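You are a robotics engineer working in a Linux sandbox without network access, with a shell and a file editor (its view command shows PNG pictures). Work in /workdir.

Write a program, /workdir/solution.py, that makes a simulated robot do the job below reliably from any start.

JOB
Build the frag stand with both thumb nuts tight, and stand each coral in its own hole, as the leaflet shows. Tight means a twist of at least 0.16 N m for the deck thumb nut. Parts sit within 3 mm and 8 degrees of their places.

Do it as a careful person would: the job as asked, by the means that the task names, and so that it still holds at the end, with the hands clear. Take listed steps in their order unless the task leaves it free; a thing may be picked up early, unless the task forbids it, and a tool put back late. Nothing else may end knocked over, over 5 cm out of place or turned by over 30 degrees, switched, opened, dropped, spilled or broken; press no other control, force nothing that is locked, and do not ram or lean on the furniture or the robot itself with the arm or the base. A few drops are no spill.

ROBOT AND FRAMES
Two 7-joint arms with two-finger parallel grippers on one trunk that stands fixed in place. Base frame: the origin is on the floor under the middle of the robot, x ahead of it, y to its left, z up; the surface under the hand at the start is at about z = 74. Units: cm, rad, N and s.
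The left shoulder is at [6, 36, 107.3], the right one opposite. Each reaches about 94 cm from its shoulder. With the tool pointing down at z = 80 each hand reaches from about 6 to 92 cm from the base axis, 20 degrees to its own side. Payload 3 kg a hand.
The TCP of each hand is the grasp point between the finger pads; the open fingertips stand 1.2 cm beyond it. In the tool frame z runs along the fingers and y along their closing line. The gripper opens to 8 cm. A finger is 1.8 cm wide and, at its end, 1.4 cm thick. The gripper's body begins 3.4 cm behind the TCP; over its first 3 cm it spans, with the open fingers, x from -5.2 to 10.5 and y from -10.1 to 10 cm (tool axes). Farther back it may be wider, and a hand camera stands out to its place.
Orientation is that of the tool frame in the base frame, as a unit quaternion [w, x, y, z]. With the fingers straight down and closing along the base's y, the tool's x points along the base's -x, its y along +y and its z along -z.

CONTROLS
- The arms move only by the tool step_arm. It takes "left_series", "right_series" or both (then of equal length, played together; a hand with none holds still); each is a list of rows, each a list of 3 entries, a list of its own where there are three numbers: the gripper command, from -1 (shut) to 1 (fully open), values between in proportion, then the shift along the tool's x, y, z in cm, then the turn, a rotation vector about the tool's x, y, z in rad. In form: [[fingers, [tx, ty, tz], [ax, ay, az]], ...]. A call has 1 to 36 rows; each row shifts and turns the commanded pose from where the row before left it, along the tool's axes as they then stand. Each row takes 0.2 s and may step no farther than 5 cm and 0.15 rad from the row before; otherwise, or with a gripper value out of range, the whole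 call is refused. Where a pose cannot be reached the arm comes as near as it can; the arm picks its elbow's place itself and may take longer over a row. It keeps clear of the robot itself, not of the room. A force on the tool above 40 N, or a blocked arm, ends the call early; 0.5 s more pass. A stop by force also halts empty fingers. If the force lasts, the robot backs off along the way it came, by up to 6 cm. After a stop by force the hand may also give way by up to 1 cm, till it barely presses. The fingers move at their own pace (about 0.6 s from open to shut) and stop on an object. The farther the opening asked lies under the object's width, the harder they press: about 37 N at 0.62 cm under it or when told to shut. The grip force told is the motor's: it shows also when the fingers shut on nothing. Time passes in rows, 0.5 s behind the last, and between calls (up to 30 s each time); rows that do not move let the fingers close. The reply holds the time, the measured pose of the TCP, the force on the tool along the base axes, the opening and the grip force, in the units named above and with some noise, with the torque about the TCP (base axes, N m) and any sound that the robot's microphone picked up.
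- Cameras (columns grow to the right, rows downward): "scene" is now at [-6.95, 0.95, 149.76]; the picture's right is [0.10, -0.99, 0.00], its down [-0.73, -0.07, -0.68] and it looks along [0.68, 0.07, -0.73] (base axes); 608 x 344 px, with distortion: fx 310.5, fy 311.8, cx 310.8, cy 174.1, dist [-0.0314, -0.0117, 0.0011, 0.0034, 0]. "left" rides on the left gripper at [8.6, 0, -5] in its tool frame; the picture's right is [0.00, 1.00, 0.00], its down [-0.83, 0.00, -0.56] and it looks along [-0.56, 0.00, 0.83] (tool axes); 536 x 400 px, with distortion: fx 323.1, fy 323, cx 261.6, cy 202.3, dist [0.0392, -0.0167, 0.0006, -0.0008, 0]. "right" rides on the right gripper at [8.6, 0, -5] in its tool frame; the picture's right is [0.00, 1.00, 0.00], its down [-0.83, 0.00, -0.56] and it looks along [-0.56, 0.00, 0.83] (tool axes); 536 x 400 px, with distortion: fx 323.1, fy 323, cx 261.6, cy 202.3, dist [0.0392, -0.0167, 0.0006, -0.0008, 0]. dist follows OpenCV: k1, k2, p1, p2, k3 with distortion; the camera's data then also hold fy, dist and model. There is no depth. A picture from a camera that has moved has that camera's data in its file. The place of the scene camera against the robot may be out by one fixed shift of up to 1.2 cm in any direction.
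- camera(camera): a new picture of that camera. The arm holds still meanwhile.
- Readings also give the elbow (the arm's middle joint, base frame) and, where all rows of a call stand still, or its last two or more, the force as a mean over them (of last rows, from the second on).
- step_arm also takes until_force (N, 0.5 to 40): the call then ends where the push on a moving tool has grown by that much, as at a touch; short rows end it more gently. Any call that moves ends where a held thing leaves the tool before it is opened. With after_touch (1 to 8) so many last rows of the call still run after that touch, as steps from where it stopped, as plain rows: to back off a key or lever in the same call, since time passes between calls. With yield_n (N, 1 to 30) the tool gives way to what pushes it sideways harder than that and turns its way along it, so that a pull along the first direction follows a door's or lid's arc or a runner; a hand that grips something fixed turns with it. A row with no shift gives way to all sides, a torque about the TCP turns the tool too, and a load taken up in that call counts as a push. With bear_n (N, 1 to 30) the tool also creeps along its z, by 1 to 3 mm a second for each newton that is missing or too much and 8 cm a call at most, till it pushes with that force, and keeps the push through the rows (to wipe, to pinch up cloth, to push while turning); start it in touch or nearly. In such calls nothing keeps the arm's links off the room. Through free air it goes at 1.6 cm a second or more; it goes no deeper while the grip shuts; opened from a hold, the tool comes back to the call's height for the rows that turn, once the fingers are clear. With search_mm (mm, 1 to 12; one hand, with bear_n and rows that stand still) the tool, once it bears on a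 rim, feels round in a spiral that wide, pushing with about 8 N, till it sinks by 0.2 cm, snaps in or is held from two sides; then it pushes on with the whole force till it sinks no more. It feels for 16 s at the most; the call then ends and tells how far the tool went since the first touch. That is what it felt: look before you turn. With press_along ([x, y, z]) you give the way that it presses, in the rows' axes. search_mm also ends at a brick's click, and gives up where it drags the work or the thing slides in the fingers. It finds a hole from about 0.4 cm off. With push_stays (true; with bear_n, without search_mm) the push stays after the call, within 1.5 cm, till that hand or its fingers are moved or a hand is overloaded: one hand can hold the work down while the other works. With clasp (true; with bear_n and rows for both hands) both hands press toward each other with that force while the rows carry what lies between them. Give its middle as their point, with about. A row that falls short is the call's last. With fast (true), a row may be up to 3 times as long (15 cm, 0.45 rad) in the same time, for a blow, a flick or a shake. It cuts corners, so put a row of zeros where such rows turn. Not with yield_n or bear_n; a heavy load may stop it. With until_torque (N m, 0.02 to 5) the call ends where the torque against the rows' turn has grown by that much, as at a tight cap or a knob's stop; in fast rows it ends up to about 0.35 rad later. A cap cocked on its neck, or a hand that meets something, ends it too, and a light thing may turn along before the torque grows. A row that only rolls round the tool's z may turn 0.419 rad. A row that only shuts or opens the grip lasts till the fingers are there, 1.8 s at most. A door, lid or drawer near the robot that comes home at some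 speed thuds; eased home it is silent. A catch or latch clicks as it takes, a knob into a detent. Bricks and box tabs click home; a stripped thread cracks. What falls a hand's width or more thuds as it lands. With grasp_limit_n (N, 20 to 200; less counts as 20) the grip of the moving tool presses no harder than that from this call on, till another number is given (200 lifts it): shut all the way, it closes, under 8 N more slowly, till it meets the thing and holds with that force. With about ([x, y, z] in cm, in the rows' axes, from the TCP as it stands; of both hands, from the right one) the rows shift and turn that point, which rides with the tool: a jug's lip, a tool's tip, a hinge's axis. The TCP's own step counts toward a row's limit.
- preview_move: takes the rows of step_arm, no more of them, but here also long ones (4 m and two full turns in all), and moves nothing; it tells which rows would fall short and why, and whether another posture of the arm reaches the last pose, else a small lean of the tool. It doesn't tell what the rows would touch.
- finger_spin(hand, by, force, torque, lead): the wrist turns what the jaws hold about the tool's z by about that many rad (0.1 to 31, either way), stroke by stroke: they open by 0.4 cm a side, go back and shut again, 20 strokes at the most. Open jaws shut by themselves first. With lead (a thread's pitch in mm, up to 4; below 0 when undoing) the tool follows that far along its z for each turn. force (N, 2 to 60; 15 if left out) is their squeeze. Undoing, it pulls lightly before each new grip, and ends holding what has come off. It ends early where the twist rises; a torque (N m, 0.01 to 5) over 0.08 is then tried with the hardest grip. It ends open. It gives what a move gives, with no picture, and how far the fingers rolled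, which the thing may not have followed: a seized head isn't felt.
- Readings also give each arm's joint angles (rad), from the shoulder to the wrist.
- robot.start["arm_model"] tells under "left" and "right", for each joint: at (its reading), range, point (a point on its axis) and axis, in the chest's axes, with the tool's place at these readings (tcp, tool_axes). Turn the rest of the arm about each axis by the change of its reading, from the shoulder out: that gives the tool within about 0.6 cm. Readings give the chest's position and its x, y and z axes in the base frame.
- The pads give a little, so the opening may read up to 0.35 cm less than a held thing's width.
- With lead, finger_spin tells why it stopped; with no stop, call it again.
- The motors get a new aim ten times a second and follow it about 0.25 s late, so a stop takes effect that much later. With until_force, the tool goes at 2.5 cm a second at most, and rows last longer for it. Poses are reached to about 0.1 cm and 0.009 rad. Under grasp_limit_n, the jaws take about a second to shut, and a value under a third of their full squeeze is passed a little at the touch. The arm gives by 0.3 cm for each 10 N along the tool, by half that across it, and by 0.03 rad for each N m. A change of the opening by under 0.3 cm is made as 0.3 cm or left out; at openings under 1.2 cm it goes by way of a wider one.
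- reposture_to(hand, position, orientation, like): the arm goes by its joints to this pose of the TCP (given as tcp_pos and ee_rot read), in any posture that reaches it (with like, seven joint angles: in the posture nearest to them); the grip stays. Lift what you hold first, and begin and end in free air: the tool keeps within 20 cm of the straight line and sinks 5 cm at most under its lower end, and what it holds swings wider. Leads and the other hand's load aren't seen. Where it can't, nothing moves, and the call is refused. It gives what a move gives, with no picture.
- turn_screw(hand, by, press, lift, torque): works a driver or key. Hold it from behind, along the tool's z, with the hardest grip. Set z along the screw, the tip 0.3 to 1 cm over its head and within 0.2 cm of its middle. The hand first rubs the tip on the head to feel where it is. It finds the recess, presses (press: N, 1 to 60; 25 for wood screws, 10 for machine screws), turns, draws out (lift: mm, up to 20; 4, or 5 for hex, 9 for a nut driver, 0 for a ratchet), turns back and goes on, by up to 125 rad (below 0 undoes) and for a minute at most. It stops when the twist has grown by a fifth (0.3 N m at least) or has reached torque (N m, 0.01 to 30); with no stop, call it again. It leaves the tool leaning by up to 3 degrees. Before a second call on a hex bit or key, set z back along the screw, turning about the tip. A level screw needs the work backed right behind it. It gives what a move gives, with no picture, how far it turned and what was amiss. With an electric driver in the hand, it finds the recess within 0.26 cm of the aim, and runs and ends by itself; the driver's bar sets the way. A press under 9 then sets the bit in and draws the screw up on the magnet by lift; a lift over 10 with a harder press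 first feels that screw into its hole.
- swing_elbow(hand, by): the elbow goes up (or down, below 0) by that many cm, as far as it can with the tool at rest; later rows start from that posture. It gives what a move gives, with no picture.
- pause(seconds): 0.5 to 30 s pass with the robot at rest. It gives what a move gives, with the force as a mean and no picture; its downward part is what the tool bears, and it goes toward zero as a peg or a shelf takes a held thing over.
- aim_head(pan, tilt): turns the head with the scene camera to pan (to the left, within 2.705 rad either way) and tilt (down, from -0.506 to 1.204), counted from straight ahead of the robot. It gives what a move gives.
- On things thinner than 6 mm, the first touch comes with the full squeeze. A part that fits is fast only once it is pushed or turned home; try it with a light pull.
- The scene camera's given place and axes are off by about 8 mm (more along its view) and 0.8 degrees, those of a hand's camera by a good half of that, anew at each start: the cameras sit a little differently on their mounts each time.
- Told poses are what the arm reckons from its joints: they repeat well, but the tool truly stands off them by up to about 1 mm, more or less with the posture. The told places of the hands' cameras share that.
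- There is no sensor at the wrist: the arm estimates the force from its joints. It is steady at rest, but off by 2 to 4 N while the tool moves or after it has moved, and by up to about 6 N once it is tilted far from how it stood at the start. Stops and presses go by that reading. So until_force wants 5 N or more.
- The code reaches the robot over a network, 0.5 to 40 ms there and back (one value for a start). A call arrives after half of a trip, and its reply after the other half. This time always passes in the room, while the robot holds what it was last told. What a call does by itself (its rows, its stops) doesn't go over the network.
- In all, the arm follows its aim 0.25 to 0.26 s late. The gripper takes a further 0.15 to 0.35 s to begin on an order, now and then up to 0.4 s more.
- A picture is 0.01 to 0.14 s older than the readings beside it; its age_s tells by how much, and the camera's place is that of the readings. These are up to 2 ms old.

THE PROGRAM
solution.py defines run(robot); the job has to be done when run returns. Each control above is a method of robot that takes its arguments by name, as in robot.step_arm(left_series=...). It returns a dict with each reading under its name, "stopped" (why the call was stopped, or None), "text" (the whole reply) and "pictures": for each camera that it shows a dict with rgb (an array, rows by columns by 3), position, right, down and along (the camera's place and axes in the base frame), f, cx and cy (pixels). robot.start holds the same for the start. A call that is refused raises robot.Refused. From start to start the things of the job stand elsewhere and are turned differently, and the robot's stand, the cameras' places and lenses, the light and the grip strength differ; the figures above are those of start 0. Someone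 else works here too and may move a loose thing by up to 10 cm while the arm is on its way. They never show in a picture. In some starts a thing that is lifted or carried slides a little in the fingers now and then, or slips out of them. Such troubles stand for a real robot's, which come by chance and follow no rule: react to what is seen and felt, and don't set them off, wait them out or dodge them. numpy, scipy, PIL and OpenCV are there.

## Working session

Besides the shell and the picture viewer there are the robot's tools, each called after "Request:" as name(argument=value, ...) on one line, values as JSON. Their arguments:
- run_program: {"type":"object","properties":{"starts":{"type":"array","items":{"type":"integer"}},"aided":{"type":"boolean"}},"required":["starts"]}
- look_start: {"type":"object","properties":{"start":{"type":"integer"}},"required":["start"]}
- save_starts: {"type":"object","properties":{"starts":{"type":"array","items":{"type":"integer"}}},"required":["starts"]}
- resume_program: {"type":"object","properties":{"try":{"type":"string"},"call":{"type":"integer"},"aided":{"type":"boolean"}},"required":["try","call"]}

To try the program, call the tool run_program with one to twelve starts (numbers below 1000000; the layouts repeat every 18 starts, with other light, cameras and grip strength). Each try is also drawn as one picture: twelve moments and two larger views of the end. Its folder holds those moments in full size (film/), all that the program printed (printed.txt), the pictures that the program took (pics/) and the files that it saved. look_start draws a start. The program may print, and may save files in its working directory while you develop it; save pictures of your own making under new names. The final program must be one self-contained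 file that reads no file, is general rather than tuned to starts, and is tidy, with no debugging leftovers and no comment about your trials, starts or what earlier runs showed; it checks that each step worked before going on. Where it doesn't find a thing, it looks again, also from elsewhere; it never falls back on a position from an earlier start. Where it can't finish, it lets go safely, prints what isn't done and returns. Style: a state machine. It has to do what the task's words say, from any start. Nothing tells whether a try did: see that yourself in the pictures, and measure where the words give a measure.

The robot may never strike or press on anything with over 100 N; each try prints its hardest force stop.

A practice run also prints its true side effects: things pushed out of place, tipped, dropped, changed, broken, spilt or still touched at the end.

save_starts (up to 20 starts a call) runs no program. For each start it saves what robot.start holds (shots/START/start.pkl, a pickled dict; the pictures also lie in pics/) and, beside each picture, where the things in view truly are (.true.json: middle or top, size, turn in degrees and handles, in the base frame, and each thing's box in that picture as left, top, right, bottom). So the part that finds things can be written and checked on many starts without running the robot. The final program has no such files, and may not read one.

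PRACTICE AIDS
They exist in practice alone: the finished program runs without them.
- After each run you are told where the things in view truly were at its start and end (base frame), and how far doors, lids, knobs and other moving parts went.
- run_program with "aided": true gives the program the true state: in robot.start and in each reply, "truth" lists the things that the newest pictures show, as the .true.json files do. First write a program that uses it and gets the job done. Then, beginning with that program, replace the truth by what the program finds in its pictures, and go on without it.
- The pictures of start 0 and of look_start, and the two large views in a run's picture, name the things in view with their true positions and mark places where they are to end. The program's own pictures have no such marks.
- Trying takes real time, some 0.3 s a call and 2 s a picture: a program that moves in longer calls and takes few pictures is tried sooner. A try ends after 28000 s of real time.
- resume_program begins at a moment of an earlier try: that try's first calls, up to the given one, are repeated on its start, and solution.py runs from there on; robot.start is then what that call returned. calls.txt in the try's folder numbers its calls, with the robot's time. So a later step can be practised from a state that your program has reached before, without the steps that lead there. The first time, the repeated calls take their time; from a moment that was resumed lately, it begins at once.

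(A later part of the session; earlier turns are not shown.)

```bash
cd /workdir && cat dev/p6_plan.py
```

```text
# ---------------------------------------------------------------- room to move

# Palm, its upper half, the plug on its back, the camera with its bracket, and the wrist.
HAND_BOXES = [((-2.05, -10.2, -6.7), (2.05, 10.2, -3.4)), ((-3.2, -10.4, -11.5), (3.2, 10.4, -6.7)),
              ((-5.2, -1.9, -9.0), (-2.0, 1.9, -4.4)), ((7.0, -1.5, -6.6), (10.5, 1.5, -4.8)),
              ((2.0, -2.4, -10.0), (11.2, 2.4, -6.6)), ((-4.6, -4.6, -22.0), (4.6, 4.6, -11.5))]
ARM_RADIUS = 7.5


def solid_gaps(beyond):
    """Distance from a solid, given the distances beyond its faces; below zero inside."""
    return np.sqrt(sum(np.maximum(values, 0) ** 2 for values in beyond)) + np.minimum(np.maximum.reduce(beyond), 0)


def box_gaps(points, boxes):
    """Distance of points from the nearest of some boxes."""
    points, gaps = np.moveaxis(points, -1, 0), np.inf
    for low, high in boxes:
        gaps = np.minimum(gaps, solid_gaps([np.maximum(a - values, values - b) for values, a, b in zip(points, low, high)]))
    return gaps


def edge_points(corners, pitch):
    """Points along the closed line through some corners."""
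    return np.concatenate([np.linspace(a, b, int(np.linalg.norm(b - a) / pitch) + 2)
                           for a, b in zip(corners, np.roll(corners, -1, axis=0))])


def hand_points(pose, opening):
    """Points along the edges of a hand."""
    loops = ((0, 1, 3, 2), (4, 5, 7, 6), (0, 4), (1, 5), (2, 6), (3, 7))
    return pose.carry(np.concatenate([edge_points(box_corners(*box)[list(loop)], 0.9)
                                      for box in finger_boxes(opening) + HAND_BOXES for loop in loops]))


class Room:
    """What a hand has to keep clear of; the plate that holds `site` may be come close to."""

    def __init__(self, scenery, bodies, site=None, extra=()):
        self.leaflet, self.slabs = scenery.leaflet, []
        points = [body.skin() for body in bodies] + list(extra)
        points += [scenery.base.points([(u, v, z) for z in np.arange(STUD_TOP, BASE_TOP, -0.7)]) + spoke
                   for u, v in STUDS for spoke in ring(4) * STUD_RADIUS
                   if site is None or np.linalg.norm((scenery.base.at(u, v) - site)[:2]) > 1.0]
        for plate, half, under in scenery.slabs():
            holds = site is not None and abs(site[2] - plate.top) < 1.8 and (abs(plate.local(site)[:2]) < half).all()
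            top = plate.top - 1.2 * holds
            self.slabs.append((plate, [((-half[0], -half[1], min(under, top)), (*half, top))]))
            points.append(edge_points(plate.box(half, under, top)[[1, 3, 7, 5]], 0.6))
        if self.leaflet:
            points.append(edge_points(scenery.solids()[-1][[0, 1, 4, 3]], 1.0))
        self.points = np.concatenate(points).astype(np.float32)
        self.tree = spatial.cKDTree(self.points)

    def distance(self, points):
        """Distance of points from the table, the plates and the leaflet."""
        gaps = (points[..., 2] - TABLE - 0.15) * 3
        for plate, box in self.slabs:
            gaps = np.minimum(gaps, box_gaps(plate.local(points), box))
        if self.leaflet:
            u, v, z = np.moveaxis(self.leaflet.local(points), -1, 0)
            front = ((z - TABLE) * LEAFLET_DEPTH - v * (LEAFLET_TOP - TABLE)) / math.hypot(LEAFLET_DEPTH, LEAFLET_TOP - TABLE)
            gaps = np.minimum(gaps, solid_gaps([np.maximum.reduce([front, z - LEAFLET_TOP, v - 20.0]), abs(u) - LEAFLET_HALF]) - 0.3)
        return gaps

    def clearance(self, poses, opening, load=()):
        """For each pose the least gap between the room and the hand with the boxes of its load."""
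        places = np.array([pose.place for pose in poses], np.float32)
        axes = np.array([pose.axes for pose in poses], np.float32)
        boxes = finger_boxes(opening) + HAND_BOXES + list(load)
        corners = np.concatenate([box_corners(*box) for box in boxes])
        gaps = self.distance(corners @ axes.transpose(0, 2, 1) + places[:, None]).min(axis=1)
        reach = 22.0 if load else 16.0
        near = self.points[((self.points > places.min(axis=0) - reach) & (self.points < places.max(axis=0) + reach)).all(axis=1)]
        return np.minimum(gaps, box_gaps((near - places[:, None]) @ axes, boxes).min(axis=1, initial=9.0))

    def reaches(self, arm, poses):
        """Which poses an arm reaches with its links clear of the room."""
        reached, wrists, elbows = arm.chain.solve(poses)
        flanges = np.array([pose.carry(np.array([0.0, 0.0, -20.7])) for pose in poses])
        links = np.stack([flanges, wrists, (2 * wrists + elbows) / 3, (wrists + 2 * elbows) / 3], axis=1)
        gaps = np.minimum.reduce([self.distance(links), links[..., 2] - TABLE - 1, self.tree.query(links)[0]])
        return reached & (gaps.min(axis=1) > ARM_RADIUS)

    def way(self, arm, goal, opening, load=()):
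        """Waypoints of a free move to a goal: straight if that is clear, else higher and nearer the robot."""
        start = arm.aim
        margin = min(1.8, self.clearance([start, goal], opening, load).min() - 0.2)
        straight = arm.chain.between(start, goal, 1.5, 0.1, arm.roll)
        if margin > 0.5 and self.clearance(straight, opening, load).min() > margin and self.reaches(arm, straight).all():
            return [goal]
        options = []
        for rise, limit in sorted(itertools.product((0, 3, 6, 10, 15, 22, 30), (99, 66, 54, 44)), key=lambda c: c[0] - c[1] / 4):
            z = min(start.place[2], goal.place[2]) + rise
            high = [pose.raised(max(0.0, z - pose.place[2])) for pose in (start, goal)]
            near = [pose.moved([min(0.0, limit - pose.place[0]), 0.0, 0.0]) for pose in high]
            level = [high[0], *near, high[1]]
            poses = [high[0]]
            for k, (a, b) in enumerate(zip(level, level[1:])):
                poses += arm.chain.between(a, b, 1.5, 0.1, arm.roll if k < 2 else None)
            gap = self.clearance(poses, opening, load).min()
            if gap > 0.6:
                options.append((max(0.0, 1.8 - gap) + 3 * (1 - self.reaches(arm, poses).mean()), level))
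                if options[-1][0] == 0:
                    break
        if not options:
            raise Trouble(f"the {arm.hand} arm finds no free way")
        stops = [start, *min(options, key=lambda option: option[0])[1], goal]
        return [b for a, b in zip(stops, stops[1:]) if np.linalg.norm(b.place - a.place) + abs(b.axes - a.axes).sum() > 0.05] or [goal]


# ---------------------------------------------------------------- grips

def frame(axis, line):
    """Axes that begin with a given one and go on as nearly along a line as they can."""
    second = unit(line - axis * (line @ axis))
    return np.c_[axis, second, np.cross(axis, second)]


@dataclass(eq=False)
class Grip:
    """How a part sits in a hand: its foot and its axis in the tool frame."""
    foot: np.ndarray
    axis: np.ndarray
    width: float
    cost: float = 0.0
    deep: bool = False

    @property
    def lean(self):
        """The axis's lean from -z towards x, in whole degrees."""
        return round(math.degrees(math.atan2(self.axis[0], -self.axis[2])))

    def body(self, part, pose):
        return Body(part.kind, part.colour, pose.carry(self.foot), pose.axes @ self.axis)

    def pose(self, body, closing):
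        """The tool's pose for this grip on a body, with the fingers closing about along a line."""
        axes = frame(body.axis, closing) @ frame(self.axis, np.eye(3)[1]).T
        return Pose(body.foot - axes @ self.foot, axes)

    def as_seen(self, body, pose):
        return replace(self, foot=pose.local(body.foot), axis=body.axis @ pose.axes)

    def as_taken(self, body, pose):
        """This grip as it comes out when the fingers shut on a body and centre it."""
        seen = self.as_seen(body, pose)
        return replace(self, foot=seen.foot * [1, 0, 1], axis=unit(seen.axis * [1, 0, 1]))

    def boxes(self, part):
        """The held part's extent in the tool frame."""
        if part.kind == "deck":
            return [(self.foot - [*DECK_HALF, DECK_THICK], self.foot + [*DECK_HALF, 0.0])]
        skin = Body(part.kind, part.colour, self.foot, self.axis).skin()
        return [(skin.min(axis=0), skin.max(axis=0))]


def grip_at(height, x, z, degrees, width, cost, deep=False):
    """The grip that has the point at a height on the part's axis at (x, z) in the tool frame."""
    axis = np.array([math.sin(math.radians(degrees)), 0.0, -math.cos(math.radians(degrees))])
    return Grip(np.array([x, 0.0, z]) - axis * height, axis, width, cost, deep)


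def setting_grips(kind):
    """Grips from above that leave a part's lower end free; corals are taken by the disc of the plug."""
    if kind == "deck":
        return [grip_at(0.4, x, 0.3, 0, 5.0, abs(x) / 4) for x in (0, 2.3, -2.3, 4.6, -4.6)]
    grips = []
    for degrees in (0, 10, -10, 20, -20, 32, -32, 44, -44, 53):
        sin, cos, cost = abs(math.sin(math.radians(degrees))), math.cos(math.radians(degrees)), abs(degrees) / 30
        if kind == "spacer":
            grips.append(grip_at(3.0, 0.0, 0.1, degrees, 2.15, cost))
        elif kind == "nut":
            grips.append(grip_at(1.1, 0.0, 0.6 + 0.5 * sin, degrees, 2.4, cost))
        else:
            deep = abs(degrees) > 25
            z = 1.2 - ((0.7 if deep else 0.25) - 0.6 * sin) / cos
            z = max(z, 0.9 if deep else 1.2) if kind == "branch" else z
            grips.append(grip_at(2.0, -0.3 * np.sign(degrees), z, degrees, 2.85, cost + deep, deep))
    return grips


def offering_grips(kind):
    """Grips on the lower end of a part that lies, which leave room for a setting grip."""
    grips = []
    for degrees, z in itertools.product((90, -90, 110, -110, 130, -130, 155, -155, 180), (0.3, 0.75)):
        spread = 0.9 * (abs(math.sin(math.radians(degrees))) + abs(math.cos(math.radians(degrees))))
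        cost = abs(abs(degrees) - 110) / 100 + z
        if kind == "nut":
            grips.append(grip_at(1.1, 0.0, z + 0.1, degrees, 2.4, cost))
        else:
            limit, width = (1.8, 2.15) if kind == "spacer" else (1.4, 1.08)
            grips.append(grip_at(limit - spread + (z - 0.3) * abs(math.cos(math.radians(degrees))), 0.0, z, degrees, width, cost))
    return sorted(grips, key=lambda grip: grip.cost)


def shifting_grips(kind):
    """Grips on the thick of a part that lies, good only to lay it down elsewhere."""
    height, width = {"spacer": (2.0, 2.15), "nut": (1.1, 2.4)}.get(kind, (2.0, 2.85))
    return [grip_at(height, x, z, sign * degrees, width, abs(x) + z / 2 + abs(degrees - 90) / 100)
            for z in (0.3, 0.8) for x in (0.0, 0.5, -0.5) for degrees in (90, 70, 110, 50, 130) for sign in (1, -1)]


@dataclass
class Stance:
    """A pose for a grip, the opening that there is room for, and how much speaks against them."""
    pose: Pose
    opening: float
    cost: float


HOVER = 7.0


def stances(arm, grip, body, room, slacks, closings=None, way_out=np.zeros(3)):
    """All ways in which an arm can come down to a grip on a body, and go up again."""
    if closings is None:
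        closings = ring(36)[:, :2] @ frame(body.axis, UP if body.tilt > 0.3 else heading(0.0)).T[1:]
    poses = [pose for pose in (grip.pose(body, closing) for closing in closings) if pose.axes[2, 2] < -0.45]
    if poses:
        reached = room.reaches(arm, poses + [pose.raised(HOVER) for pose in poses]).reshape(2, -1).all(axis=0)
        poses = list(itertools.compress(poses, reached))
    shifts = [UP * z for z in (0.0, 1.0, 2.5, 5.0)] + [way_out * t + UP * 0.2 for t in (0.5, 1.0) if way_out.any()]
    found = {}
    for squeeze, slack in enumerate(slacks):
        tight = [k for k in range(len(poses)) if k not in found or found[k].cost > 0.4 * squeeze + 0.3]
        if not tight:
            break
        gaps = room.clearance([poses[k].moved(shift) for k in tight for shift in shifts], grip.width + slack)
        for k, gap in zip(tight, gaps.reshape(len(tight), -1).min(axis=1)):
            cost = 0.4 * squeeze + 3 * max(0.0, 1.0 - gap) ** 2 + 0.6 * (1 + poses[k].axes[2, 2])
            if gap > 0.03 and (k not in found or cost < found[k].cost):
                found[k] = Stance(poses[k], grip.width + slack, cost)
    return list(found.values())


def meeting(giver, taker, part, offered, room):
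    """Where one hand presents a part and how the other takes it: both poses and the taker's grip."""
    held = hand_points(Pose(np.zeros(3), np.eye(3)), offered.width + 1.0)
    body = Body(part.kind, part.colour, offered.foot, offered.axis)
    level = np.cross(offered.axis, [0.0, 1.0, 0.0])
    for grip in setting_grips(part.kind)[:5]:
        options = []
        for closing in (np.eye(3)[1], -np.eye(3)[1], level, -level):
            taken = grip.pose(body, closing)
            local = taken.local(held)
            if box_gaps(local, finger_boxes(grip.width)).min() < 0.1 or box_gaps(local, HAND_BOXES).min() < 0.8:
                continue
            half = math.acos(np.clip(taken.axes[2, 2], -1, 1)) / 2
            for x, y, z, swing, share, yaw in itertools.product(
                    (50, 42), (0, 12, -12), (92, 98), (0.0, 0.4, -0.4), (1.0, 0.7, 1.3), (-math.pi / 2, math.pi / 2)):
                axes = turn(UP * swing) @ turn([-giver.chain.side * half * share, 0.0, 0.0]) @ pointing_down(yaw)
                first = Pose(np.array([x, y, z], float), axes)
                second = Pose(first.carry(taken.place), axes @ taken.axes)
                if (first.axes[1, 2] - second.axes[1, 2]) * taker.chain.side > 1.6 * math.sin(half):
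                    cost = abs(share - 1) + abs(swing) + abs(y) / 30 + z / 15 - x / 30 - 0.3 * second.axes[2, 0]
                    options.append((cost, first, second))
        options = sorted(options, key=lambda option: option[0])[:240]
        if options:
            _, firsts, seconds = zip(*options)
            backs = [pose.moved(-HOVER * pose.axes[:, 2]) for pose in seconds]
            good = room.reaches(giver, firsts) & room.reaches(taker, seconds) & room.reaches(taker, backs)
            for k in np.flatnonzero(good):
                if room.clearance([firsts[k], seconds[k]], 8.0).min() > 2.5:
                    return firsts[k], seconds[k], grip
    return None


# ---------------------------------------------------------------- what goes where

@dataclass(frozen=True)
class Part:
    """A part of the kit, its place on the base, and its foot's height there and on first touch."""
    kind: str
    colour: str
    u: float
    v: float
    level: float
    entry: float

    def __str__(self):
        return f"{self.colour} {self.kind}" + " coral" * (self.kind in CORALS)


NUT_START, NUT_TIGHT = 82.35, DECK_TOP
PARTS = (
    *(Part("spacer", "black", u, v, BASE_TOP, STUD_TOP) for u, v in STUDS),
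    Part("deck", "white", 0.0, STUDS[0][1], DECK_TOP - DECK_THICK, STUD_TOP),
    *(Part("nut", "blue", u, v, NUT_TIGHT, STUD_TOP) for u, v in STUDS),
    *(Part("branch", colour, u, STUDS[0][1], DECK_TOP - STEM, DECK_TOP)
      for colour, (u, _) in zip(("purple", "green", "pink", "blue", "yellow"), DECK_HOLES)),
    *(Part(kind, colour, u, v, BASE_TOP - STEM, BASE_TOP)
      for kind, colour, (u, v) in zip(("dome", "polyp") * 3, ("red", "green", "teal", "orange", "yellow", "purple"), BASE_HOLES)))
DECK = PARTS[2]
AWKWARD, LYING = 5.0, 0.9


@dataclass(eq=False)
class Seat:
    """Where a part is to be set down: on a plate, or with no plate on the table at (u, v)."""
    plate: Plate
    u: float
    v: float
    level: float
    entry: float
    axis: tuple = (0.0, 0.0, 1.0)
    final: bool = False

    def body(self, part):
        foot = self.plate.at(self.u, self.v, self.level) if self.plate else np.array([self.u, self.v, self.level])
        return Body(part.kind, part.colour, foot, np.array(self.axis))


@dataclass
class Errand:
    """A plan for moving one part."""
    part: Part
    body: Body
    arm: Arm
    grip: Grip
    pick: Stance
    seat: Seat
    cost: float
    meeting: tuple = None
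    put: Stance = None
    views: list = None
    tries: int = 0


@dataclass
class World:
    """The large things, the loose parts' bodies, and the parts that are in place."""
    scenery: Scenery
    loose: dict
    done: set

    def home(self, part):
        level = NUT_START if part.kind == "nut" and part not in self.done else part.level
        return Seat(self.scenery.base, part.u, part.v, level, part.entry, final=True)

    def body(self, part):
        if part in self.done:
            return self.home(part).body(part)
        if part is DECK:
            deck = self.scenery.deck
            return Body(part.kind, part.colour, deck.at(0.0, 0.0, deck.top - DECK_THICK), UP)
        return self.loose[part]

    def bodies(self, but=None):
        return [self.body(part) for part in (*self.loose, *self.done) if part is not DECK and part is not but]

    def room(self, but=None, site=None, extra=()):
        scenery = replace(self.scenery, deck=None, rest=None) if but is DECK else self.scenery
        return Room(scenery, self.bodies(but), site, extra)

    def with_part(self, part, body):
        """This world with a loose part elsewhere, or without it."""
        loose = {other: known for other, known in {**self.loose, part: body}.items() if known}
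        return World(self.scenery, loose, self.done)

    def before(self, part):
        """This world as it will be when a part's turn has come."""
        done = self.done | set(PARTS[:PARTS.index(part)])
        scenery = replace(self.scenery, deck=mounted_deck(self.scenery.base)) if DECK in done else self.scenery
        return World(scenery, {other: body for other, body in self.loose.items() if other not in done}, done)

    def way_out(self, body):
        """The level shift that frees a lying body from under the edge of a plate."""
        shift = np.zeros(3)
        for plate, half, _ in self.scenery.slabs() if body.tilt > 0 else ():
            skin, middle = plate.local(body.skin()), plate.local(body.middle)
            under = (abs(skin[:, :2]) < np.add(half, 0.1)).all(axis=1) & (skin[:, 2] < plate.top - 0.6)
            if under.any() and middle[2] < plate.top:
                k = np.argmax(abs(middle[:2]) - half)
                sign = np.sign(middle[k])
                shift += plate.axes[:, k] * sign * (half[k] + 0.3 - (skin[under, k] * sign).min())
        return shift

    def picks(self, arm, part, grip, body):
        on_plate = body.tilt == 0 and body.foot[2] > TABLE + 0.3 and part is not DECK
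        if on_plate and grip.deep:
            return []
        closings = self.scenery.deck.axes[:, 1] * [[1], [-1]] if part is DECK else None
        room = self.room(part, body.foot if on_plate else None)
        return stances(arm, grip, body, room, (1.6, 0.9, 0.36), closings, self.way_out(body))

    def puts(self, arm, part, grip, seat):
        closings = seat.plate.axes[:, 1] * [[1], [-1]] if part is DECK else None
        body = seat.body(part)
        found = stances(arm, grip, body, self.room(part, body.foot), (0.9, 0.45), closings)
        if part.kind == "nut" and seat.final:
            return [put for put in found if grip.lean == 0 and arm.chain.roll_left(arm.chain.roll_of(put.pose)) > 3.0]
        return found

    def direct(self, arms, part, seat, grips=None, shunned=()):
        """The best way for one hand to take a part to a seat, or None."""
        best, body = None, self.body(part)
        for grip, arm in itertools.product(grips or setting_grips(part.kind), arms):
            cost = grip.cost + max(0.0, -arm.chain.side * body.foot[1]) / 40 + 0.2 * arm.parked
            cost += 1.5 * shunned.count((arm.hand, grip.lean))
            if best and cost > best.cost - 0.1:
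                continue
            picks = self.picks(arm, part, grip, body)
            for pick, put in itertools.product(picks, picks and self.puts(arm, part, grip, seat)):
                first, second = arm.chain.roll_of(pick.pose), arm.chain.roll_of(put.pose)
                total = cost + pick.cost + put.cost + 0.08 * (abs(first - arm.roll) + abs(second - first))
                if not best or total < best.cost:
                    best = Errand(part, body, arm, grip, pick, seat, total)
        return best

    def offers(self, arms, part, grips, shunned=()):
        """Ways to pick up a lying part by its lower end, the best first."""
        body, options = self.body(part), []
        ends = [body, body.placed(body.middle, -body.axis)] if part.kind == "spacer" else [body]
        for grip, arm, end in itertools.product(grips, arms, ends):
            cost = grip.cost + max(0.0, -arm.chain.side * body.foot[1]) / 40 + 1.5 * shunned.count((arm.hand, grip.lean))
            options += [Errand(part, end, arm, grip, pick, None, cost + pick.cost)
                        for pick in sorted(self.picks(arm, part, grip, end), key=lambda pick: pick.cost)[:1]]
        return sorted(options, key=lambda option: option.cost)

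    def by_both_hands(self, arms, part, shunned=()):
        """The best way to pick up a lying part and pass it on the right way up, or None."""
        for errand in self.offers(arms, part, offering_grips(part.kind), shunned)[:8]:
            taker = arms[1 - arms.index(errand.arm)]
            errand.meeting = meeting(errand.arm, taker, part, errand.grip, self.room(part))
            if errand.meeting:
                return errand
        return None

    def spare_seats(self, part, axis=UP):
        """Free holes in the racks for a standing coral, else free places on the table."""
        scenery, others = self.scenery, np.array([body.middle[:2] for body in self.bodies(part)] + [[0.0, 0.0]])
        if part is DECK:
            return [Seat(scenery.rest, 0.0, 0.0, scenery.rest.top, scenery.rest.top)]
        if part.kind in CORALS and axis[2] > 0.99:
            seats = [Seat(rack, u, v, RACK_TOP - STEM, RACK_TOP) for rack in scenery.racks for u, v in RACK_HOLES]
        else:
            level = TABLE - Body(part.kind, part.colour, np.zeros(3), axis).skin()[:, 2].min()
            known = np.concatenate([solid[:, :2] for solid in scenery.solids()] + [others[:-1]])
            hull, room = cv2.convexHull(known.astype(np.float32)), self.room(part)
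            seats = [Seat(None, x, y, level, level, tuple(axis)) for x in range(44, 80, 3) for y in range(-48, 49, 3)
                     if cv2.pointPolygonTest(hull, (x, y), True) > 2 and room.distance(np.array([x, y, TABLE + 2.5])) > 4.5]

        def crowding(seat):
            place = seat.body(part).middle
            gap = np.linalg.norm(others - place[:2], axis=1).min()
            handy = np.linalg.norm(place - self.home(part).body(part).foot) + 2 * abs(place[0] - 58)
            return math.inf if gap < 4.5 else handy / 8 - min(gap, 10) - min(abs(scenery.base.local(place)[0]), 26) / 3

        return sorted((seat for seat in seats if crowding(seat) < math.inf), key=crowding)

    def good_seats(self, arms, part):
        """Spare seats from which a part can later be put in its place."""
        for seat in self.spare_seats(part)[:10]:
            later = self.with_part(part, seat.body(part)).before(part) if part is not DECK else None
            errand = later and later.direct(arms, part, later.home(part))
            if part is DECK or errand and errand.cost < AWKWARD:
                yield seat

    def open_seats(self, arms, part, axis):
        """Places on the table where a lying part could be picked up by its lower end with ease."""
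        grips = [grip for grip in offering_grips(part.kind) if 0 < grip.lean < 150]
        for seat in self.spare_seats(part, axis)[:30]:
            offers = self.with_part(part, seat.body(part)).offers(arms, part, grips)
            if offers and offers[0].cost < 2.0:
                yield seat

    def aside(self, arms, part, shunned=()):
        """A way to bring a part to where it stands upright and handy, or a step towards that, or None."""
        body = self.body(part)
        if body.tilt < LYING:
            errands = (self.direct(arms, part, seat, None, shunned) for seat in self.good_seats(arms, part))
            return next(filter(None, errands), None)
        errand = self.by_both_hands(arms, part, shunned)
        if errand and errand.cost < 2.5:
            return errand
        shifts = (self.direct(arms, part, seat, shifting_grips(part.kind), shunned)
                  for seat in itertools.islice(self.open_seats(arms, part, body.axis), 3))
        shift = next(filter(None, shifts), None)
        return shift if shift and (not errand or shift.cost < errand.cost - 1) else errand

    def next_errand(self, arms, shunned, settled):
        """First set up what lies or will be hard to get at; then take the next part to its place.

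        `settled` holds the parts that have been weighed up for that since they last moved.
        """
        waiting = [part for part in PARTS if part not in self.done]
        for part in sorted((part for part in waiting if part in self.loose), key=lambda part: self.loose[part].tilt == 0):
            if part not in settled:
                later = self.before(part)
                errand = self.loose[part].tilt == 0 and later.direct(arms, part, later.home(part))
                effort = errand.pick.cost + errand.grip.cost if errand else math.inf
                other = effort > 2.0 and self.aside(arms, part, shunned[part])
                if other and other.cost < effort - 1:
                    return other
                settled.add(part)
        part = waiting[0]
        errand = self.direct(arms, part, self.home(part), None, shunned[part])
        if errand:
            return errand
        place = self.body(part).middle
        near = sorted((body.gap(place), PARTS.index(other)) for other, body in self.loose.items())
        errands = (self.aside(arms, PARTS[k], shunned[PARTS[k]]) for gap, k in near if gap < 16)
        return next(filter(None, errands), None)
```

```bash
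cd /workdir && cat dev/debug.py dev/load.py dev/build.sh; cat tmp/lg.sh tmp/pc.sh tmp/show.py tmp/sub.py; ls runs; du -sh runs; df -h /workdir
```

```text
# ---------------------------------------------------------------- DEV LOGGING (not part of the solution)
import pickle as _pk, time as _time, copy as _copy, sys as _sys, traceback as _tb
np.set_printoptions(precision=2, suppress=True, linewidth=200)
_log = open('log.txt', 'w'); _dump = open('views.pkl', 'wb'); _D = dict(t=0.0, truth=None, job=None, state='', calls=0, pics=0)
def _L(*a):
    _log.write('%6.1f c%d ' % (_D['t'], _D['calls']) + ' '.join(str(x) for x in a).replace('np.float64', '') + '\n'); _log.flush()
class _Proxy:
    def __init__(s, r):
        s._r = r; s.Refused = r.Refused; s.start = dict(r.start)
        if 'arm_model' not in s.start:
            rep = r.pause(seconds=.5); s.start.update(rep); s.start.update(_MODEL)
    def __getattr__(s, name):
        f = getattr(s._r, name)
        def call(**kw):
            _D['calls'] += 1
            rep = f(**kw); _D['t'] = rep.get('time_s', _D['t'])
            if name == 'camera':
                _D['truth'] = rep.get('truth'); return rep
            if name == 'finger_spin' and 'fingers rolled' not in rep:
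                _L('   KEYS', list(rep)); rep['fingers rolled'] = float(rep['text'].split('fingers rolled:')[1].split()[0])
            hs = [h for h in HANDS if h + '_series' in kw or kw.get('hand') == h]
            extra = [l for l in rep['text'].split('\n') if l and not l.startswith(('left', 'right', 'chest', 'head', 'time', 'stopped', 'truth'))]
            opts = {k: v for k, v in kw.items() if not k.endswith('series') and k not in ('press_along', 'hand')}
            st = (rep['stopped'] or '').replace("the force on the tool changed by as much as was asked; the commanded pose now lies on the row's line, as far along as the tool got", 'TOUCH')
            _L('   .', name[:4], *[f"{h[0]} n{len(kw.get(h + '_series', []))} p{rep[h + '_tcp_pos']} f{rep[h + '_force']} tz{rep[h + '_ft_torque'][2]} w{rep[h + '_width']} q7 {rep[h + '_joint angles'][6]} el{rep[h + '_elbow'][2]:.0f}" for h in hs], opts or '', st[:150], str(extra)[:200] if extra else '')
            e = _D['job'] and _D['job'].errand
            if _D['truth'] and e and _D['state'] == 'tighten' and (name == 'finger_spin' or 'until_torque' in kw):
                _D['calls'] += 1; _D['truth'] = s._r.camera(camera=e.arm.hand).get('truth'); t = _true('deck thumb nut', e.arm.pose.place); b = _true('frag stand base')
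                _L('   nut', t and (t['centre'], t['yaw'], t['tilt']), 'base', b and (b['centre'], b['yaw']), rep.get('fingers rolled'), st[:40])
            return rep
        return call
def _name(p): return {'spacer': 'deck spacer', 'nut': 'deck thumb nut', 'deck': 'upper deck'}.get(p.kind, f'{p.colour} {p.kind} coral')
def _true(name, near=None):
    T = [t for t in (_D['truth'] or []) if t['name'] == name]
    return min(T, key=lambda t: 0 if near is None else np.linalg.norm(near - t['centre'])) if T else None
def _cmp(body, part):
    t = _true(_name(part), body.middle)
    return f"err {body.middle - t['centre']} tilt {math.degrees(body.tilt):.0f}/{t['tilt']}" if t else 'no truth'
_look0 = Arm.look
def _look(s, solids):
    v = _look0(s, solids); j = _D['job']; e = j.errand
    rec = dict(state=_D['state'], call=_D['calls'], t=_D['t'], hand=v.hand, tcp=v.tcp, tool=v.tool, width=v.opening, mount=v.mount.copy(), gain=v.gain, truth=_D['truth'],
               png=cv2.imencode('.png', v.raw)[1], cam=dict(position=v.told_place, right=v.told_axes[:, 0], down=v.told_axes[:, 1], along=v.told_axes[:, 2], f=v.lens[0, 0], fy=v.lens[1, 1], cx=v.lens[0, 2], cy=v.lens[1, 2], dist=v.dist),
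               held=j.held, part=e and PARTS.index(e.part), arm=e and e.arm.hand, grip=e and (e.grip.foot, e.grip.axis, e.grip.width), body=e and (e.body.foot, e.body.axis), world=_plain(j.world),
               arms=[(a.pose.place, a.pose.axes, a.width) for a in j.arms])
    _pk.dump(rec, _dump); _dump.flush(); _L('   pic', _D['pics'], v.hand); _D['pics'] += 1
    return v
Arm.look = _look
def _plain(w):
    if not w: return None
    P = lambda p: p and (p.x, p.y, p.yaw, p.top); sc = w.scenery
    return dict(base=P(sc.base), deck=P(sc.deck), racks=[P(r) for r in sc.racks], leaflet=P(sc.leaflet), rest=P(sc.rest), loose={PARTS.index(p): (b.foot, b.axis) for p, b in w.loose.items()}, done=[PARTS.index(p) for p in w.done])
_track0 = track
def track(plate, sources, reaches=(1.0, 0.5, 0.25, 0.25)):
    r = _track0(plate, sources, reaches); _D['share'] = _D.get('share', [])[-1:] + [round(float(r[1]), 2)]; return r
_refine0 = refine
def refine(*a, **k):
    r = _refine0(*a, **k); _D['score'] = round(float(r[1]), 2); return r
def _wrap(name, after=None, state=True):
    f = getattr(Job, name)
    def g(s, *a, **k):
        _D['job'] = s; c0 = _time.process_time()
        if state: _D['state'] = name; _L('==', name, s.errand.part if s.errand else '')
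        try: r = f(s, *a, **k)
        except Exception as x:
            if state: _L('!! TROUBLE', name, x, 'score', _D.get('score'), 'share', _D.get('share'))
            if not isinstance(x, (Trouble, s.robot.Refused)): _L(_tb.format_exc())
            raise
        if after: after(s, r, *a)
        if state and _time.process_time() - c0 > 4: _L('   cpu %.0f' % (_time.process_time() - c0))
        return r
    g.__name__ = name; setattr(Job, name, g)
def _a_choose(s, r):
    e = s.errand
    if e: _L('   plan', e.part, e.arm.hand, 'lean', e.grip.lean, 'cost %.1f' % e.cost, 'open', e.pick.opening, 'at', e.body.foot, 'tilt %.0f' % math.degrees(e.body.tilt), 'MEET' if e.meeting else 'home' if e.seat.final else ('RACK' if e.seat.plate else 'TABLE', e.seat.body(e.part).foot))
def _a_survey(s, r):
    if s.world: _L('   world', s.world.scenery, 'done', len(s.world.done), 'mounts', [a.mount * [1, 1, 1, 100, 100, 100] for a in s.arms], '\n', [(str(p)[:12], b.foot, round(b.tilt, 1)) for p, b in s.world.loose.items()])
def _a_sight(s, r, views): _L('   sight shift %.2f' % r, 'score', _D.get('score'), _cmp(s.errand.body, s.errand.part) if s.errand.part is not DECK else '')
def _a_follow(s, r, plate, *a):
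    t = _true('frag stand base' if plate is s.world.scenery.base else 'upper deck' if plate is s.world.scenery.deck else 'coral holder', plate.at(0, 0))
    _L('   follow', np.array([plate.x, plate.y, math.degrees(plate.yaw)]), 'share', _D['share'], t and (np.array([plate.x, plate.y]) - t['centre'][:2], t['yaw']))
_load0 = Job.sight_load
def _load(s, views):
    e = s.errand; g = e.grip; P = e.arm.pose; r = _load0(s, views); b = e.grip.body(e.part, P); t = _true(_name(e.part), b.middle)
    _L('   load share %.2f' % r, 'moved', e.grip.foot - g.foot, (e.grip.axis - g.axis)[:2], *(('toolerr', (b.middle - t['centre']) @ P.axes, 'tilt %.0f/%s' % (math.degrees(b.tilt), t['tilt'])) if t else ()))
    return r
Job.sight_load = _load
def _a_down(s, r): _L('   height %.2f' % s.height(), '->', r.__name__)
def _a_letgo(s, r):
    e = s.errand; _L('   placed', 'score', _D.get('score'), _cmp(e.seat.body(e.part), e.part) if e.seat and e.part is not DECK else '')
def _a_carry(s, r): _L('   put cost %.1f' % s.errand.put.cost, 'open', s.errand.put.opening)
for _n in ('approach', 'take', 'pass_on', 'line_up', 'back_off', 'tighten', 'recover', 'finish'): _wrap(_n)
_wrap('choose', _a_choose); _wrap('survey', _a_survey); _wrap('set_down', _a_down); _wrap('start_nut', _a_down); _wrap('let_go', _a_letgo); _wrap('carry', _a_carry)
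_wrap('sight_part', _a_sight, False); _wrap('follow', _a_follow, False)
def run(robot):
    Job(_Proxy(robot)).run()
import sys,glob,pickle,types,time,numpy as np,cv2
np.set_printoptions(precision=2,suppress=True,linewidth=170)
src=''.join(open(f).read() for f in sorted(glob.glob('/workdir/dev/p[0-9]*.py')))
open('/workdir/dev/built.py','w').write(src)
sys.path.insert(0,'/workdir/dev')
import built as S
from built import *
def q2R(q): return Rotation.from_quat([q[1],q[2],q[3],q[0]]).as_matrix()
FILES={int(f.split('start')[1].split('/')[0]):f for f in sorted(glob.glob('/workdir/runs/01[16]_*/data.pkl'))}
STARTS=[s for s in FILES if s>=54]+[48,49,50,51,53]
def survey(s,tags=('s',)):
    d=pickle.load(open(FILES[s],'rb'))
    mounts={h:np.zeros(6) for h in HANDS}; views=[]; truth={}
    for x in d:
        for t in x['truth']:
            k=t['name']
            if k in('deck spacer','deck thumb nut'):
                L=truth.setdefault(k,[])
                if not any(np.linalg.norm(np.subtract(o['centre'],t['centre']))<1 for o in L): L.append(t)
            else: truth[k]=t
        h=x['cam']
        if h=='scene' or (tags and x['tag'] not in tags): continue
        r=x['readings']
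        v=View(x['pic'],h,mounts[h],np.array(r[h+'_tcp_pos']),q2R(r[h+'_ee_rot']),r[h+'_width']); v.tag=x['tag']
        v.correct(18); v.balance([],np.ones(3,np.float32)/255); views.append(v)
    return views,truth
def bgr(rgb): return np.clip(rgb[...,::-1]*255,0,255).astype(np.uint8).copy()
def sheet(ims,cols,out='/workdir/tmp/a.png',scale=1):
    H=max(i.shape[0] for i in ims); W=max(i.shape[1] for i in ims)
    ims=[cv2.copyMakeBorder(i if i.ndim==3 else cv2.cvtColor(i,8),0,H-i.shape[0],0,W-i.shape[1],0) for i in ims]
    while len(ims)%cols: ims.append(np.zeros_like(ims[0]))
    im=np.vstack([np.hstack(ims[i:i+cols]) for i in range(0,len(ims),cols)])
    if scale!=1: im=cv2.resize(im,None,fx=scale,fy=scale,interpolation=cv2.INTER_AREA if scale<1 else cv2.INTER_CUBIC)
    cv2.imwrite(out,im)
def scene_of(s,tags=('s',)):
    views,truth=survey(s,tags)
    import os; c=f'/workdir/tmp/scene{s}.pkl'
    if os.path.exists(c):
        sc,m=pickle.load(open(c,'rb'))
        for v in views: v.mount[:]=m[v.hand]; v.correct()
    else:
        sv=[v for v in views if v.tag=='s']
        deck,racks=find_white_plates(sv,True); sc=Scenery(find_base(sv),deck,racks,None); sc.leaflet=find_leaflet(sv,sc.solids())
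        pickle.dump((sc,{v.hand:v.mount for v in views}),open(c,'wb'))
    for v in views: v.correct(); v.balance(sc.solids(),v.gain)
    return views,truth,sc
KINDS={'red':['dome'],'orange':['polyp'],'yellow':['branch','dome'],'green':['branch','polyp'],'teal':['dome'],'blue':['branch','nut','nut'],'purple':['branch','polyp'],'pink':['branch'],'black':['spacer','spacer']}
def true_of(truth,colour,kind):
    return truth['deck spacer'] if kind=='spacer' else truth['deck thumb nut'] if kind=='nut' else [truth[f'{colour} {kind} coral']]
def outline(v,b,im,k=1,off=(0,0),col=(0,0,255)):
    a1,a2=across(b.axis); R=ring(28)
    for z0,z1,r,*_ in SHAPES[b.kind]:
        P=np.concatenate([b.at(z)+r*(R[:,:1]*a1+R[:,1:2]*a2) for z in (z0,z1)])
        q=((v.project(P)-off+.5)*k-.5)
        cv2.polylines(im,[cv2.convexHull(np.round(q).astype(np.int32))],True,col,1)
def crop(v,p,bodies=(),cm=4.5,size=200):
    r=int(cm*323/np.linalg.norm(v.place-p)); c=v.project(p).round().astype(int)
    im=cv2.copyMakeBorder(bgr(v.rgb),900,900,900,900,0)[c[1]+900-r:c[1]+900+r,c[0]+900-r:c[0]+900+r]
    if im.size==0: return np.zeros((size,size,3),np.uint8)
    im=cv2.resize(im,(size,size),interpolation=cv2.INTER_CUBIC)
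    for b in bodies: outline(v,b,im,size/(2*r),c-r)
    return im
def records(run):
    d=glob.glob(f'/workdir/runs/{run}')[0]; out=[]
    with open(d+'/views.pkl','rb') as f:
        while True:
            try: out.append(pickle.load(f))
            except EOFError: return out
def view_of(r,mount=None):
    pic=dict(r['cam'],rgb=cv2.imdecode(r['png'],1))
    v=View(pic,r['hand'],r['mount'].copy() if mount is None else mount,r['tcp'],r['tool'],r['width']); v.gain=r['gain']; return v
def world_from(r):
    w=r['world']; P=lambda p:p and Plate(*p)
    sc=Scenery(P(w['base']),P(w['deck']),[P(k) for k in w['racks']],P(w['leaflet']),P(w['rest']))
    return World(sc,{PARTS[k]:Body(PARTS[k].kind,PARTS[k].colour,*b) for k,b in w['loose'].items()},{PARTS[k] for k in w['done']})
#!/bin/bash
# build.sh [debug]
cd /workdir; cat dev/p[0-9]*.py > solution.py
if [ "$1" = debug ]; then cat dev/debug.py >> solution.py; python3 - >> solution.py <<'E'
import pickle
s=pickle.load(open('/workdir/shots/0/start.pkl','rb')); print('_MODEL =',repr({k:s[k] for k in('arm_model','chest position','chest axes')}))
E
[ -n "$2" ] && cat $2 >> solution.py
fi
python3 -c "import ast;ast.parse(open('/workdir/solution.py').read())"; wc -l solution.py
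#!/bin/bash
# lg.sh run [width]: the short log
grep -v '   \. \| pic \|== \|follow\|^ \[\|world\|cpu\|put cost' /workdir/runs/$1/log.txt | cut -c1-${2:-150}
#!/bin/bash
# pc.sh run call... : show the pictures of these calls
r=$1; shift; n=""; for c in "$@"; do k=${c%m}; n="$n $(grep " c$k  *pic" /workdir/runs/$r/log.txt | awk '{print $4}')${c#$k}"; done; python3 /workdir/tmp/show.py $r $n
# show.py run pics...   (picture numbers of the log); draws the errand's body
import sys; sys.path.insert(0,'/workdir/dev')
from load import *
R=records(sys.argv[1]); ims=[]
for n in sys.argv[2:]:
    m=n.endswith('m'); r=R[int(n.rstrip('m'))]; v=view_of(r); im=bgr(v.rgb)
    if r['part'] is not None and r['part']!=2:
        p=PARTS[r['part']]; b=Body(p.kind,p.colour,*r['body'])
        if m: im=bgr(colour_maps(v,p.colour)[...,:3])
        if r['held']: b=Body(p.kind,p.colour,r['grip'][0]@r['arms'][HANDS.index(r['arm'])][1].T+r['arms'][HANDS.index(r['arm'])][0],r['arms'][HANDS.index(r['arm'])][1]@r['grip'][1])
        if r['state']!='let_go': outline(v,b,im)
    cv2.putText(im,f"{n} {r['state']} {r['hand']}",(5,15),0,.5,(0,0,255)); ims.append(im)
sheet(ims,min(len(ims),3))
def sub(f,a,b,n=1):
    f='/workdir/dev/'+f
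    s=open(f).read(); assert s.count(a)==n,(f,a,s.count(a)); open(f,'w').write(s.replace(a,b))
002_start1
004_start0
005_start0
006_start0
007_start0
008_start0
009_start0
010_start0
011_start37
011_start38
011_start39
011_start43
011_start44
011_start45
011_start46
011_start48
011_start49
011_start50
011_start51
011_start53
012_start0
013_start0
014_start0
015_start0
016_start54
016_start55
016_start56
016_start57
016_start58
016_start59
016_start60
016_start61
016_start62
016_start63
016_start64
016_start65
017_start0
018_start1
019_start1
020_start0
021_start72
021_start75
021_start84
021_start85
022_start72
023_start72
024_start75
024_start84
024_start85
024_start87
823M	runs
Filesystem      Size  Used Avail Use% Mounted on
/dev/vda        252G  2.4G   79G   3% /
```

```bash
cd /workdir && bash tmp/lg.sh 024_start87 170 | grep -v 'sight shift\|height\|placed\|   nut' | head -90
```

```text
  40.2 c34    plan blue branch coral right lean 110 cost 1.9 open 2.68 at [ 72.55 -27.38  75.92] tilt 102 MEET
  80.3 c49    load share 0.55 moved [-0.03  0.05 -0.06] [ 0. -0.] toolerr [ 0.14 -0.1   0.08] tilt 55/55
  95.6 c59    load share 0.55 moved [-0.04 -0.03 -0.01] [0.01 0.  ] toolerr [-0.   -0.12 -0.15] tilt 1/0
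  96.6 c61    load share 0.58 moved [-0.03 -0.    0.01] [0. 0.] toolerr [-0.03 -0.09 -0.14] tilt 0/1
 104.1 c67    plan yellow dome coral right lean 110 cost 5.9 open 4.45 at [ 85.77 -19.16  76.68] tilt 120 ('TABLE', array([ 77.  , -24.  ,  76.89]))
 124.5 c81    load share 0.43 moved [-0.1   0.04 -0.23] [ 0.01 -0.  ] toolerr [0.06 0.08 0.08] tilt 118/118
 125.7 c83    load share 0.41 moved [-0.03  0.02  0.03] [ 0. -0.] toolerr [0.06 0.09 0.01] tilt 119/120
 132.4 c89    plan yellow dome coral right lean -110 cost 0.3 open 2.68 at [ 77.   -24.    76.89] tilt 120 MEET
 138.3 c91    plan yellow dome coral right lean -110 cost 0.3 open 2.68 at [ 77.93 -24.21  77.59] tilt 124 MEET
 139.8 c93    plan yellow dome coral right lean -110 cost 0.3 open 2.68 at [ 77.35 -24.37  76.45] tilt 116 MEET
 159.5 c107    load share 0.47 moved [ 0.12 -0.06  0.14] [-0. -0.] toolerr [-0.04  0.01  0.01] tilt 55/55
 178.3 c117    load share 0.46 moved [-0.04 -0.02 -0.07] [-0.  0.] toolerr [ 0.08 -0.04 -0.16] tilt 0/2
 179.5 c119    load share 0.41 moved [-0.05 -0.02  0.08] [0. 0.] toolerr [-0.03 -0.05 -0.08] tilt 1/2
 188.2 c125    plan black spacer left lean 0 cost 0.2 open 3.75 at [47.64 -6.71 74.  ] tilt 0 home
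 193.7 c126 !! TROUBLE approach the left arm fell short score 0.95 share [0.67, 0.67]
 217.6 c152    plan black spacer right lean 0 cost 0.0 open 3.75 at [47.64 -6.64 74.  ] tilt 0 home
 242.7 c165    load share 0.59 moved [ 0.08 -0.01 -0.06] [-0.01  0.01] toolerr [-0.09  0.13 -0.06] tilt 1/0
 243.8 c167    load share 0.60 moved [-0.   -0.03  0.02] [0.   0.01] toolerr [-0.08  0.05 -0.02] tilt 1/0
 255.1 c173    plan black spacer right lean 0 cost 0.0 open 3.75 at [ 54.38 -46.58  74.  ] tilt 0 home
 268.7 c186    load share 0.49 moved [ 0.08  0.02 -0.05] [-0.01 -0.  ] toolerr [-0.12 -0.03 -0.08] tilt 0/0
 269.8 c188    load share 0.51 moved [ 0.04 -0.02 -0.04] [0. 0.] toolerr [-0.06 -0.   -0.1 ] tilt 0/1
 283.2 c197    plan white deck right lean 0 cost 1.4 open 5.36 at [54.77 -8.93 75.8 ] tilt 0 home
 294.0 c209    load share 0.61 moved [ 0.11  0.02 -0.1 ] [ 0. -0.] toolerr [-0.1   0.08 -0.12] tilt 0/1
 295.0 c211    load share 0.64 moved [0.03 0.01 0.02] [-0. -0.] toolerr [-0.02  0.03 -0.11] tilt 0/0
 302.7 c217    plan blue nut left lean 0 cost 0.3 open 4.0 at [53.79 24.59 74.  ] tilt 0 home
 318.6 c230    load share 0.66 moved [-0.02 -0.02  0.01] [-0.01 -0.  ] toolerr [ 0.    0.01 -0.05] tilt 0/0
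 319.6 c232    load share 0.67 moved [-0.03 -0.02 -0.02] [-0.  0.] toolerr [-0.1   0.01  0.04] tilt 0/0
 430.5 c282    plan blue nut right lean 0 cost 0.4 open 4.0 at [ 67.02 -48.74  74.  ] tilt 0 home
 438.5 c285    plan blue nut right lean 0 cost 0.0 open 4.0 at [ 65.89 -49.08  74.  ] tilt 0 home
 439.6 c287 !! TROUBLE approach the blue nut is not where it was score 0.0 share [0.67, 0.67]
 464.6 c313    plan blue nut right lean 0 cost 1.6 open 4.0 at [ 60.21 -51.16  74.  ] tilt 0 home
 493.9 c326    load share 0.63 moved [-0.    0.02 -0.  ] [-0. -0.] toolerr [25.62 -8.26 -6.06] tilt 0/0
 495.0 c328    load share 0.65 moved [ 0.02 -0.02  0.04] [-0.01 -0.  ] toolerr [25.55 -8.15 -3.3 ] tilt 0/0
 609.2 c378    plan purple branch coral right lean 0 cost 0.0 open 4.45 at [ 72.63 -47.36  74.  ] tilt 0 home
 622.3 c390    load share 0.42 moved [-0.02  0.01 -0.05] [0. 0.] toolerr [-0.25 -0.01 -0.11] tilt 0/0
 623.4 c392    load share 0.48 moved [0.04 0.02 0.01] [-0. -0.] toolerr [-0.24  0.02 -0.07] tilt 0/0
 631.0 c398    plan green branch coral right lean 0 cost 0.3 open 4.45 at [ 80.32 -11.23  74.  ] tilt 0 home
 645.9 c410    load share 0.54 moved [ 0.07  0.04 -0.06] [-0.01 -0.  ] toolerr [-0.32 -0.01 -0.04] tilt 0/0
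 647.0 c412    load share 0.56 moved [ 0.01 -0.02 -0.04] [ 0.01 -0.  ] toolerr [-0.22 -0.01 -0.12] tilt 0/0
 657.2 c421    plan pink branch coral left lean 0 cost 0.3 open 4.45 at [58.95 31.09 74.  ] tilt 0 home
 674.7 c433 !! TROUBLE carry the left arm fell short score 0.87 share [0.68, 0.69]
 678.8 c436    load share 0.54 moved [-0.01 -0.02  0.02] [0. 0.] toolerr [-0.1  -0.05 -0.03] tilt 0/0
 679.8 c438    load share 0.57 moved [ 0.   -0.04 -0.05] [ 0.01 -0.  ] toolerr [-0.05 -0.02 -0.09] tilt 0/0
 689.2 c446    plan pink branch coral left lean -10 cost 0.5 open 4.45 at [61.89 14.81 74.8 ] tilt 0 home
 701.0 c456 !! TROUBLE carry the left arm fell short score 0.91 share [0.71, 0.71]
 704.9 c459    load share 0.57 moved [-0.01  0.   -0.03] [-0. -0.] toolerr [-0.13  0.02 -0.08] tilt 0/0
 705.9 c461    load share 0.49 moved [ 0.03 -0.04  0.01] [-0.  0.] toolerr [-0.05  0.02  0.02] tilt 0/0
 713.7 c467    plan pink branch coral right lean 0 cost 0.7 open 4.45 at [61.88 14.8  74.8 ] tilt 0 home
 732.8 c478 !! TROUBLE carry the right hand does not hold the pink branch coral as it should score 0.87 share [0.64, 0.64]
 737.0 c481    load share 0.30 moved [-0.46 -0.26  0.25] [0.17 0.04] toolerr [-0.17  0.22 -0.92] tilt 10/19
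 738.0 c483    load share 0.46 moved [ 0.05 -0.15 -0.06] [-0.01  0.  ] toolerr [-0.13  0.16 -0.98] tilt 0/19
 742.3 c488 !! TROUBLE set_down the right hand does not hold the pink branch coral as it should score 0.87 share [0.59, 0.59]
 747.9 c492    load share 0.45 moved [-0.04  0.17 -0.26] [ 0.01 -0.  ] toolerr [-0.06 -0.02 -1.09] tilt 1/20
 749.1 c494    load share 0.47 moved [-0.06  0.04  0.07] [0.01 0.  ] toolerr [-0.12  0.04 -1.1 ] tilt 0/21
 771.7 c503    load share 0.50 moved [-0.01  0.08 -0.02] [-0. -0.] toolerr [-0.1   0.03 -1.08] tilt 1/19
 794.1 c512    load share 0.54 moved [-0.04  0.05 -0.06] [ 0.01 -0.  ] toolerr [-0.11  0.07 -0.97] tilt 1/17
 809.0 c520 !! TROUBLE back_off the pink branch coral does not go into its place score 0.87 share [0.63, 0.63]
 814.6 c524    load share 0.59 moved [-0.02  0.03 -0.26] [0.01 0.  ] toolerr [ 0.02 -0.04 -1.08] tilt 1/11
 815.8 c526    load share 0.58 moved [-0.02  0.02  0.04] [0.01 0.  ] toolerr [ 0.02 -0.02 -1.07] tilt 1/11
 838.1 c535    load share 0.56 moved [-0.01  0.02 -0.05] [ 0. -0.] toolerr [ 0.02  0.04 -1.1 ] tilt 0/11
 854.9 c544    load share 0.54 moved [-0.02  0.    0.03] [ 0. -0.] toolerr [-0.03 -0.   -1.09] tilt 0/11
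 856.1 c545 !! TROUBLE line_up the right arm was stopped: stopped in row 2 (right hand): the force on the tool passed its limit at 43 N (the readings are from after the s
 861.7 c549    load share 0.55 moved [ 0.    0.06 -0.01] [-0. -0.] toolerr [ 0.07  0.04 -1.05] tilt 0/10
 862.7 c551    load share 0.53 moved [-0.   -0.04  0.02] [-0.  0.] toolerr [ 0.04  0.04 -1.04] tilt 0/11
 875.4 c560    load share 0.52 moved [-0.03 -0.01  0.02] [ 0. -0.] toolerr [ 0.09  0.02 -1.08] tilt 0/10
 876.6 c561 !! TROUBLE line_up the right arm was stopped: stopped in row 2 (right hand): the force on the tool passed its limit at 40 N (the readings are from after the s
 881.8 c565    load share 0.53 moved [ 0.02  0.04 -0.08] [ 0. -0.] toolerr [ 0.11  0.03 -1.12] tilt 0/10
 882.8 c566 !! TROUBLE line_up the right arm fell short score 0.87 share [0.69, 0.69]
 887.9 c570    load share 0.54 moved [-0.02 -0.02  0.06] [ 0. -0.] toolerr [ 0.11  0.09 -1.12] tilt 0/11
 888.7 c571 !! TROUBLE line_up the right arm fell short score 0.87 share [0.67, 0.67]
 893.5 c575    load share 0.52 moved [-0.03  0.03  0.02] [ 0. -0.] toolerr [ 0.05  0.07 -1.05] tilt 0/11
 894.4 c576 !! TROUBLE line_up the right arm fell short score 0.87 share [0.67, 0.67]
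 899.1 c580    load share 0.53 moved [-0.01 -0.02  0.01] [ 0. -0.] toolerr [ 0.03  0.01 -1.1 ] tilt 0/11
 900.0 c581 !! TROUBLE line_up the right arm fell short score 0.87 share [0.68, 0.68]
 904.9 c585    load share 0.52 moved [-0.01  0.01 -0.  ] [0. 0.] toolerr [ 0.    0.   -0.99] tilt 0/11
 905.7 c586 !! TROUBLE line_up the right arm fell short score 0.87 share [0.69, 0.69]
 910.3 c590    load share 0.54 moved [-0.01 -0.02  0.02] [-0. -0.] toolerr [-0.01  0.05 -1.01] tilt 0/11
 911.1 c591 !! TROUBLE line_up the right arm fell short score 0.87 share [0.69, 0.69]
 915.9 c595    load share 0.53 moved [0.   0.02 0.01] [ 0. -0.] toolerr [ 0.01  0.08 -1.  ] tilt 0/11
 916.9 c596 !! TROUBLE line_up the right arm fell short score 0.87 share [0.7, 0.7]
 921.5 c600    load share 0.55 moved [0.02 0.01 0.02] [-0. -0.] toolerr [-0.    0.07 -1.04] tilt 0/11
 922.3 c601 !! TROUBLE line_up the right arm fell short score 0.87 share [0.7, 0.7]
 927.0 c605    load share 0.54 moved [ 0.02 -0.01 -0.06] [-0. -0.] toolerr [ 0.01  0.04 -1.06] tilt 0/11
 927.8 c606 !! TROUBLE line_up the right arm fell short score 0.87 share [0.73, 0.73]
 932.4 c610    load share 0.51 moved [-0.02 -0.01  0.03] [ 0. -0.] toolerr [-0.02  0.05 -1.01] tilt 0/11
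 933.2 c611 !! TROUBLE line_up the right arm fell short score 0.87 share [0.7, 0.7]
 938.0 c615    load share 0.55 moved [-0.01  0.03  0.01] [ 0. -0.] toolerr [ 0.03  0.01 -1.04] tilt 0/11
 938.8 c616 !! TROUBLE line_up the right arm fell short score 0.87 share [0.69, 0.69]
 943.6 c620    load share 0.53 moved [-0.01 -0.    0.01] [-0.  0.] toolerr [-0.    0.07 -1.04] tilt 0/11
 944.4 c621 !! TROUBLE line_up the right arm fell short score 0.87 share [0.68, 0.68]
```

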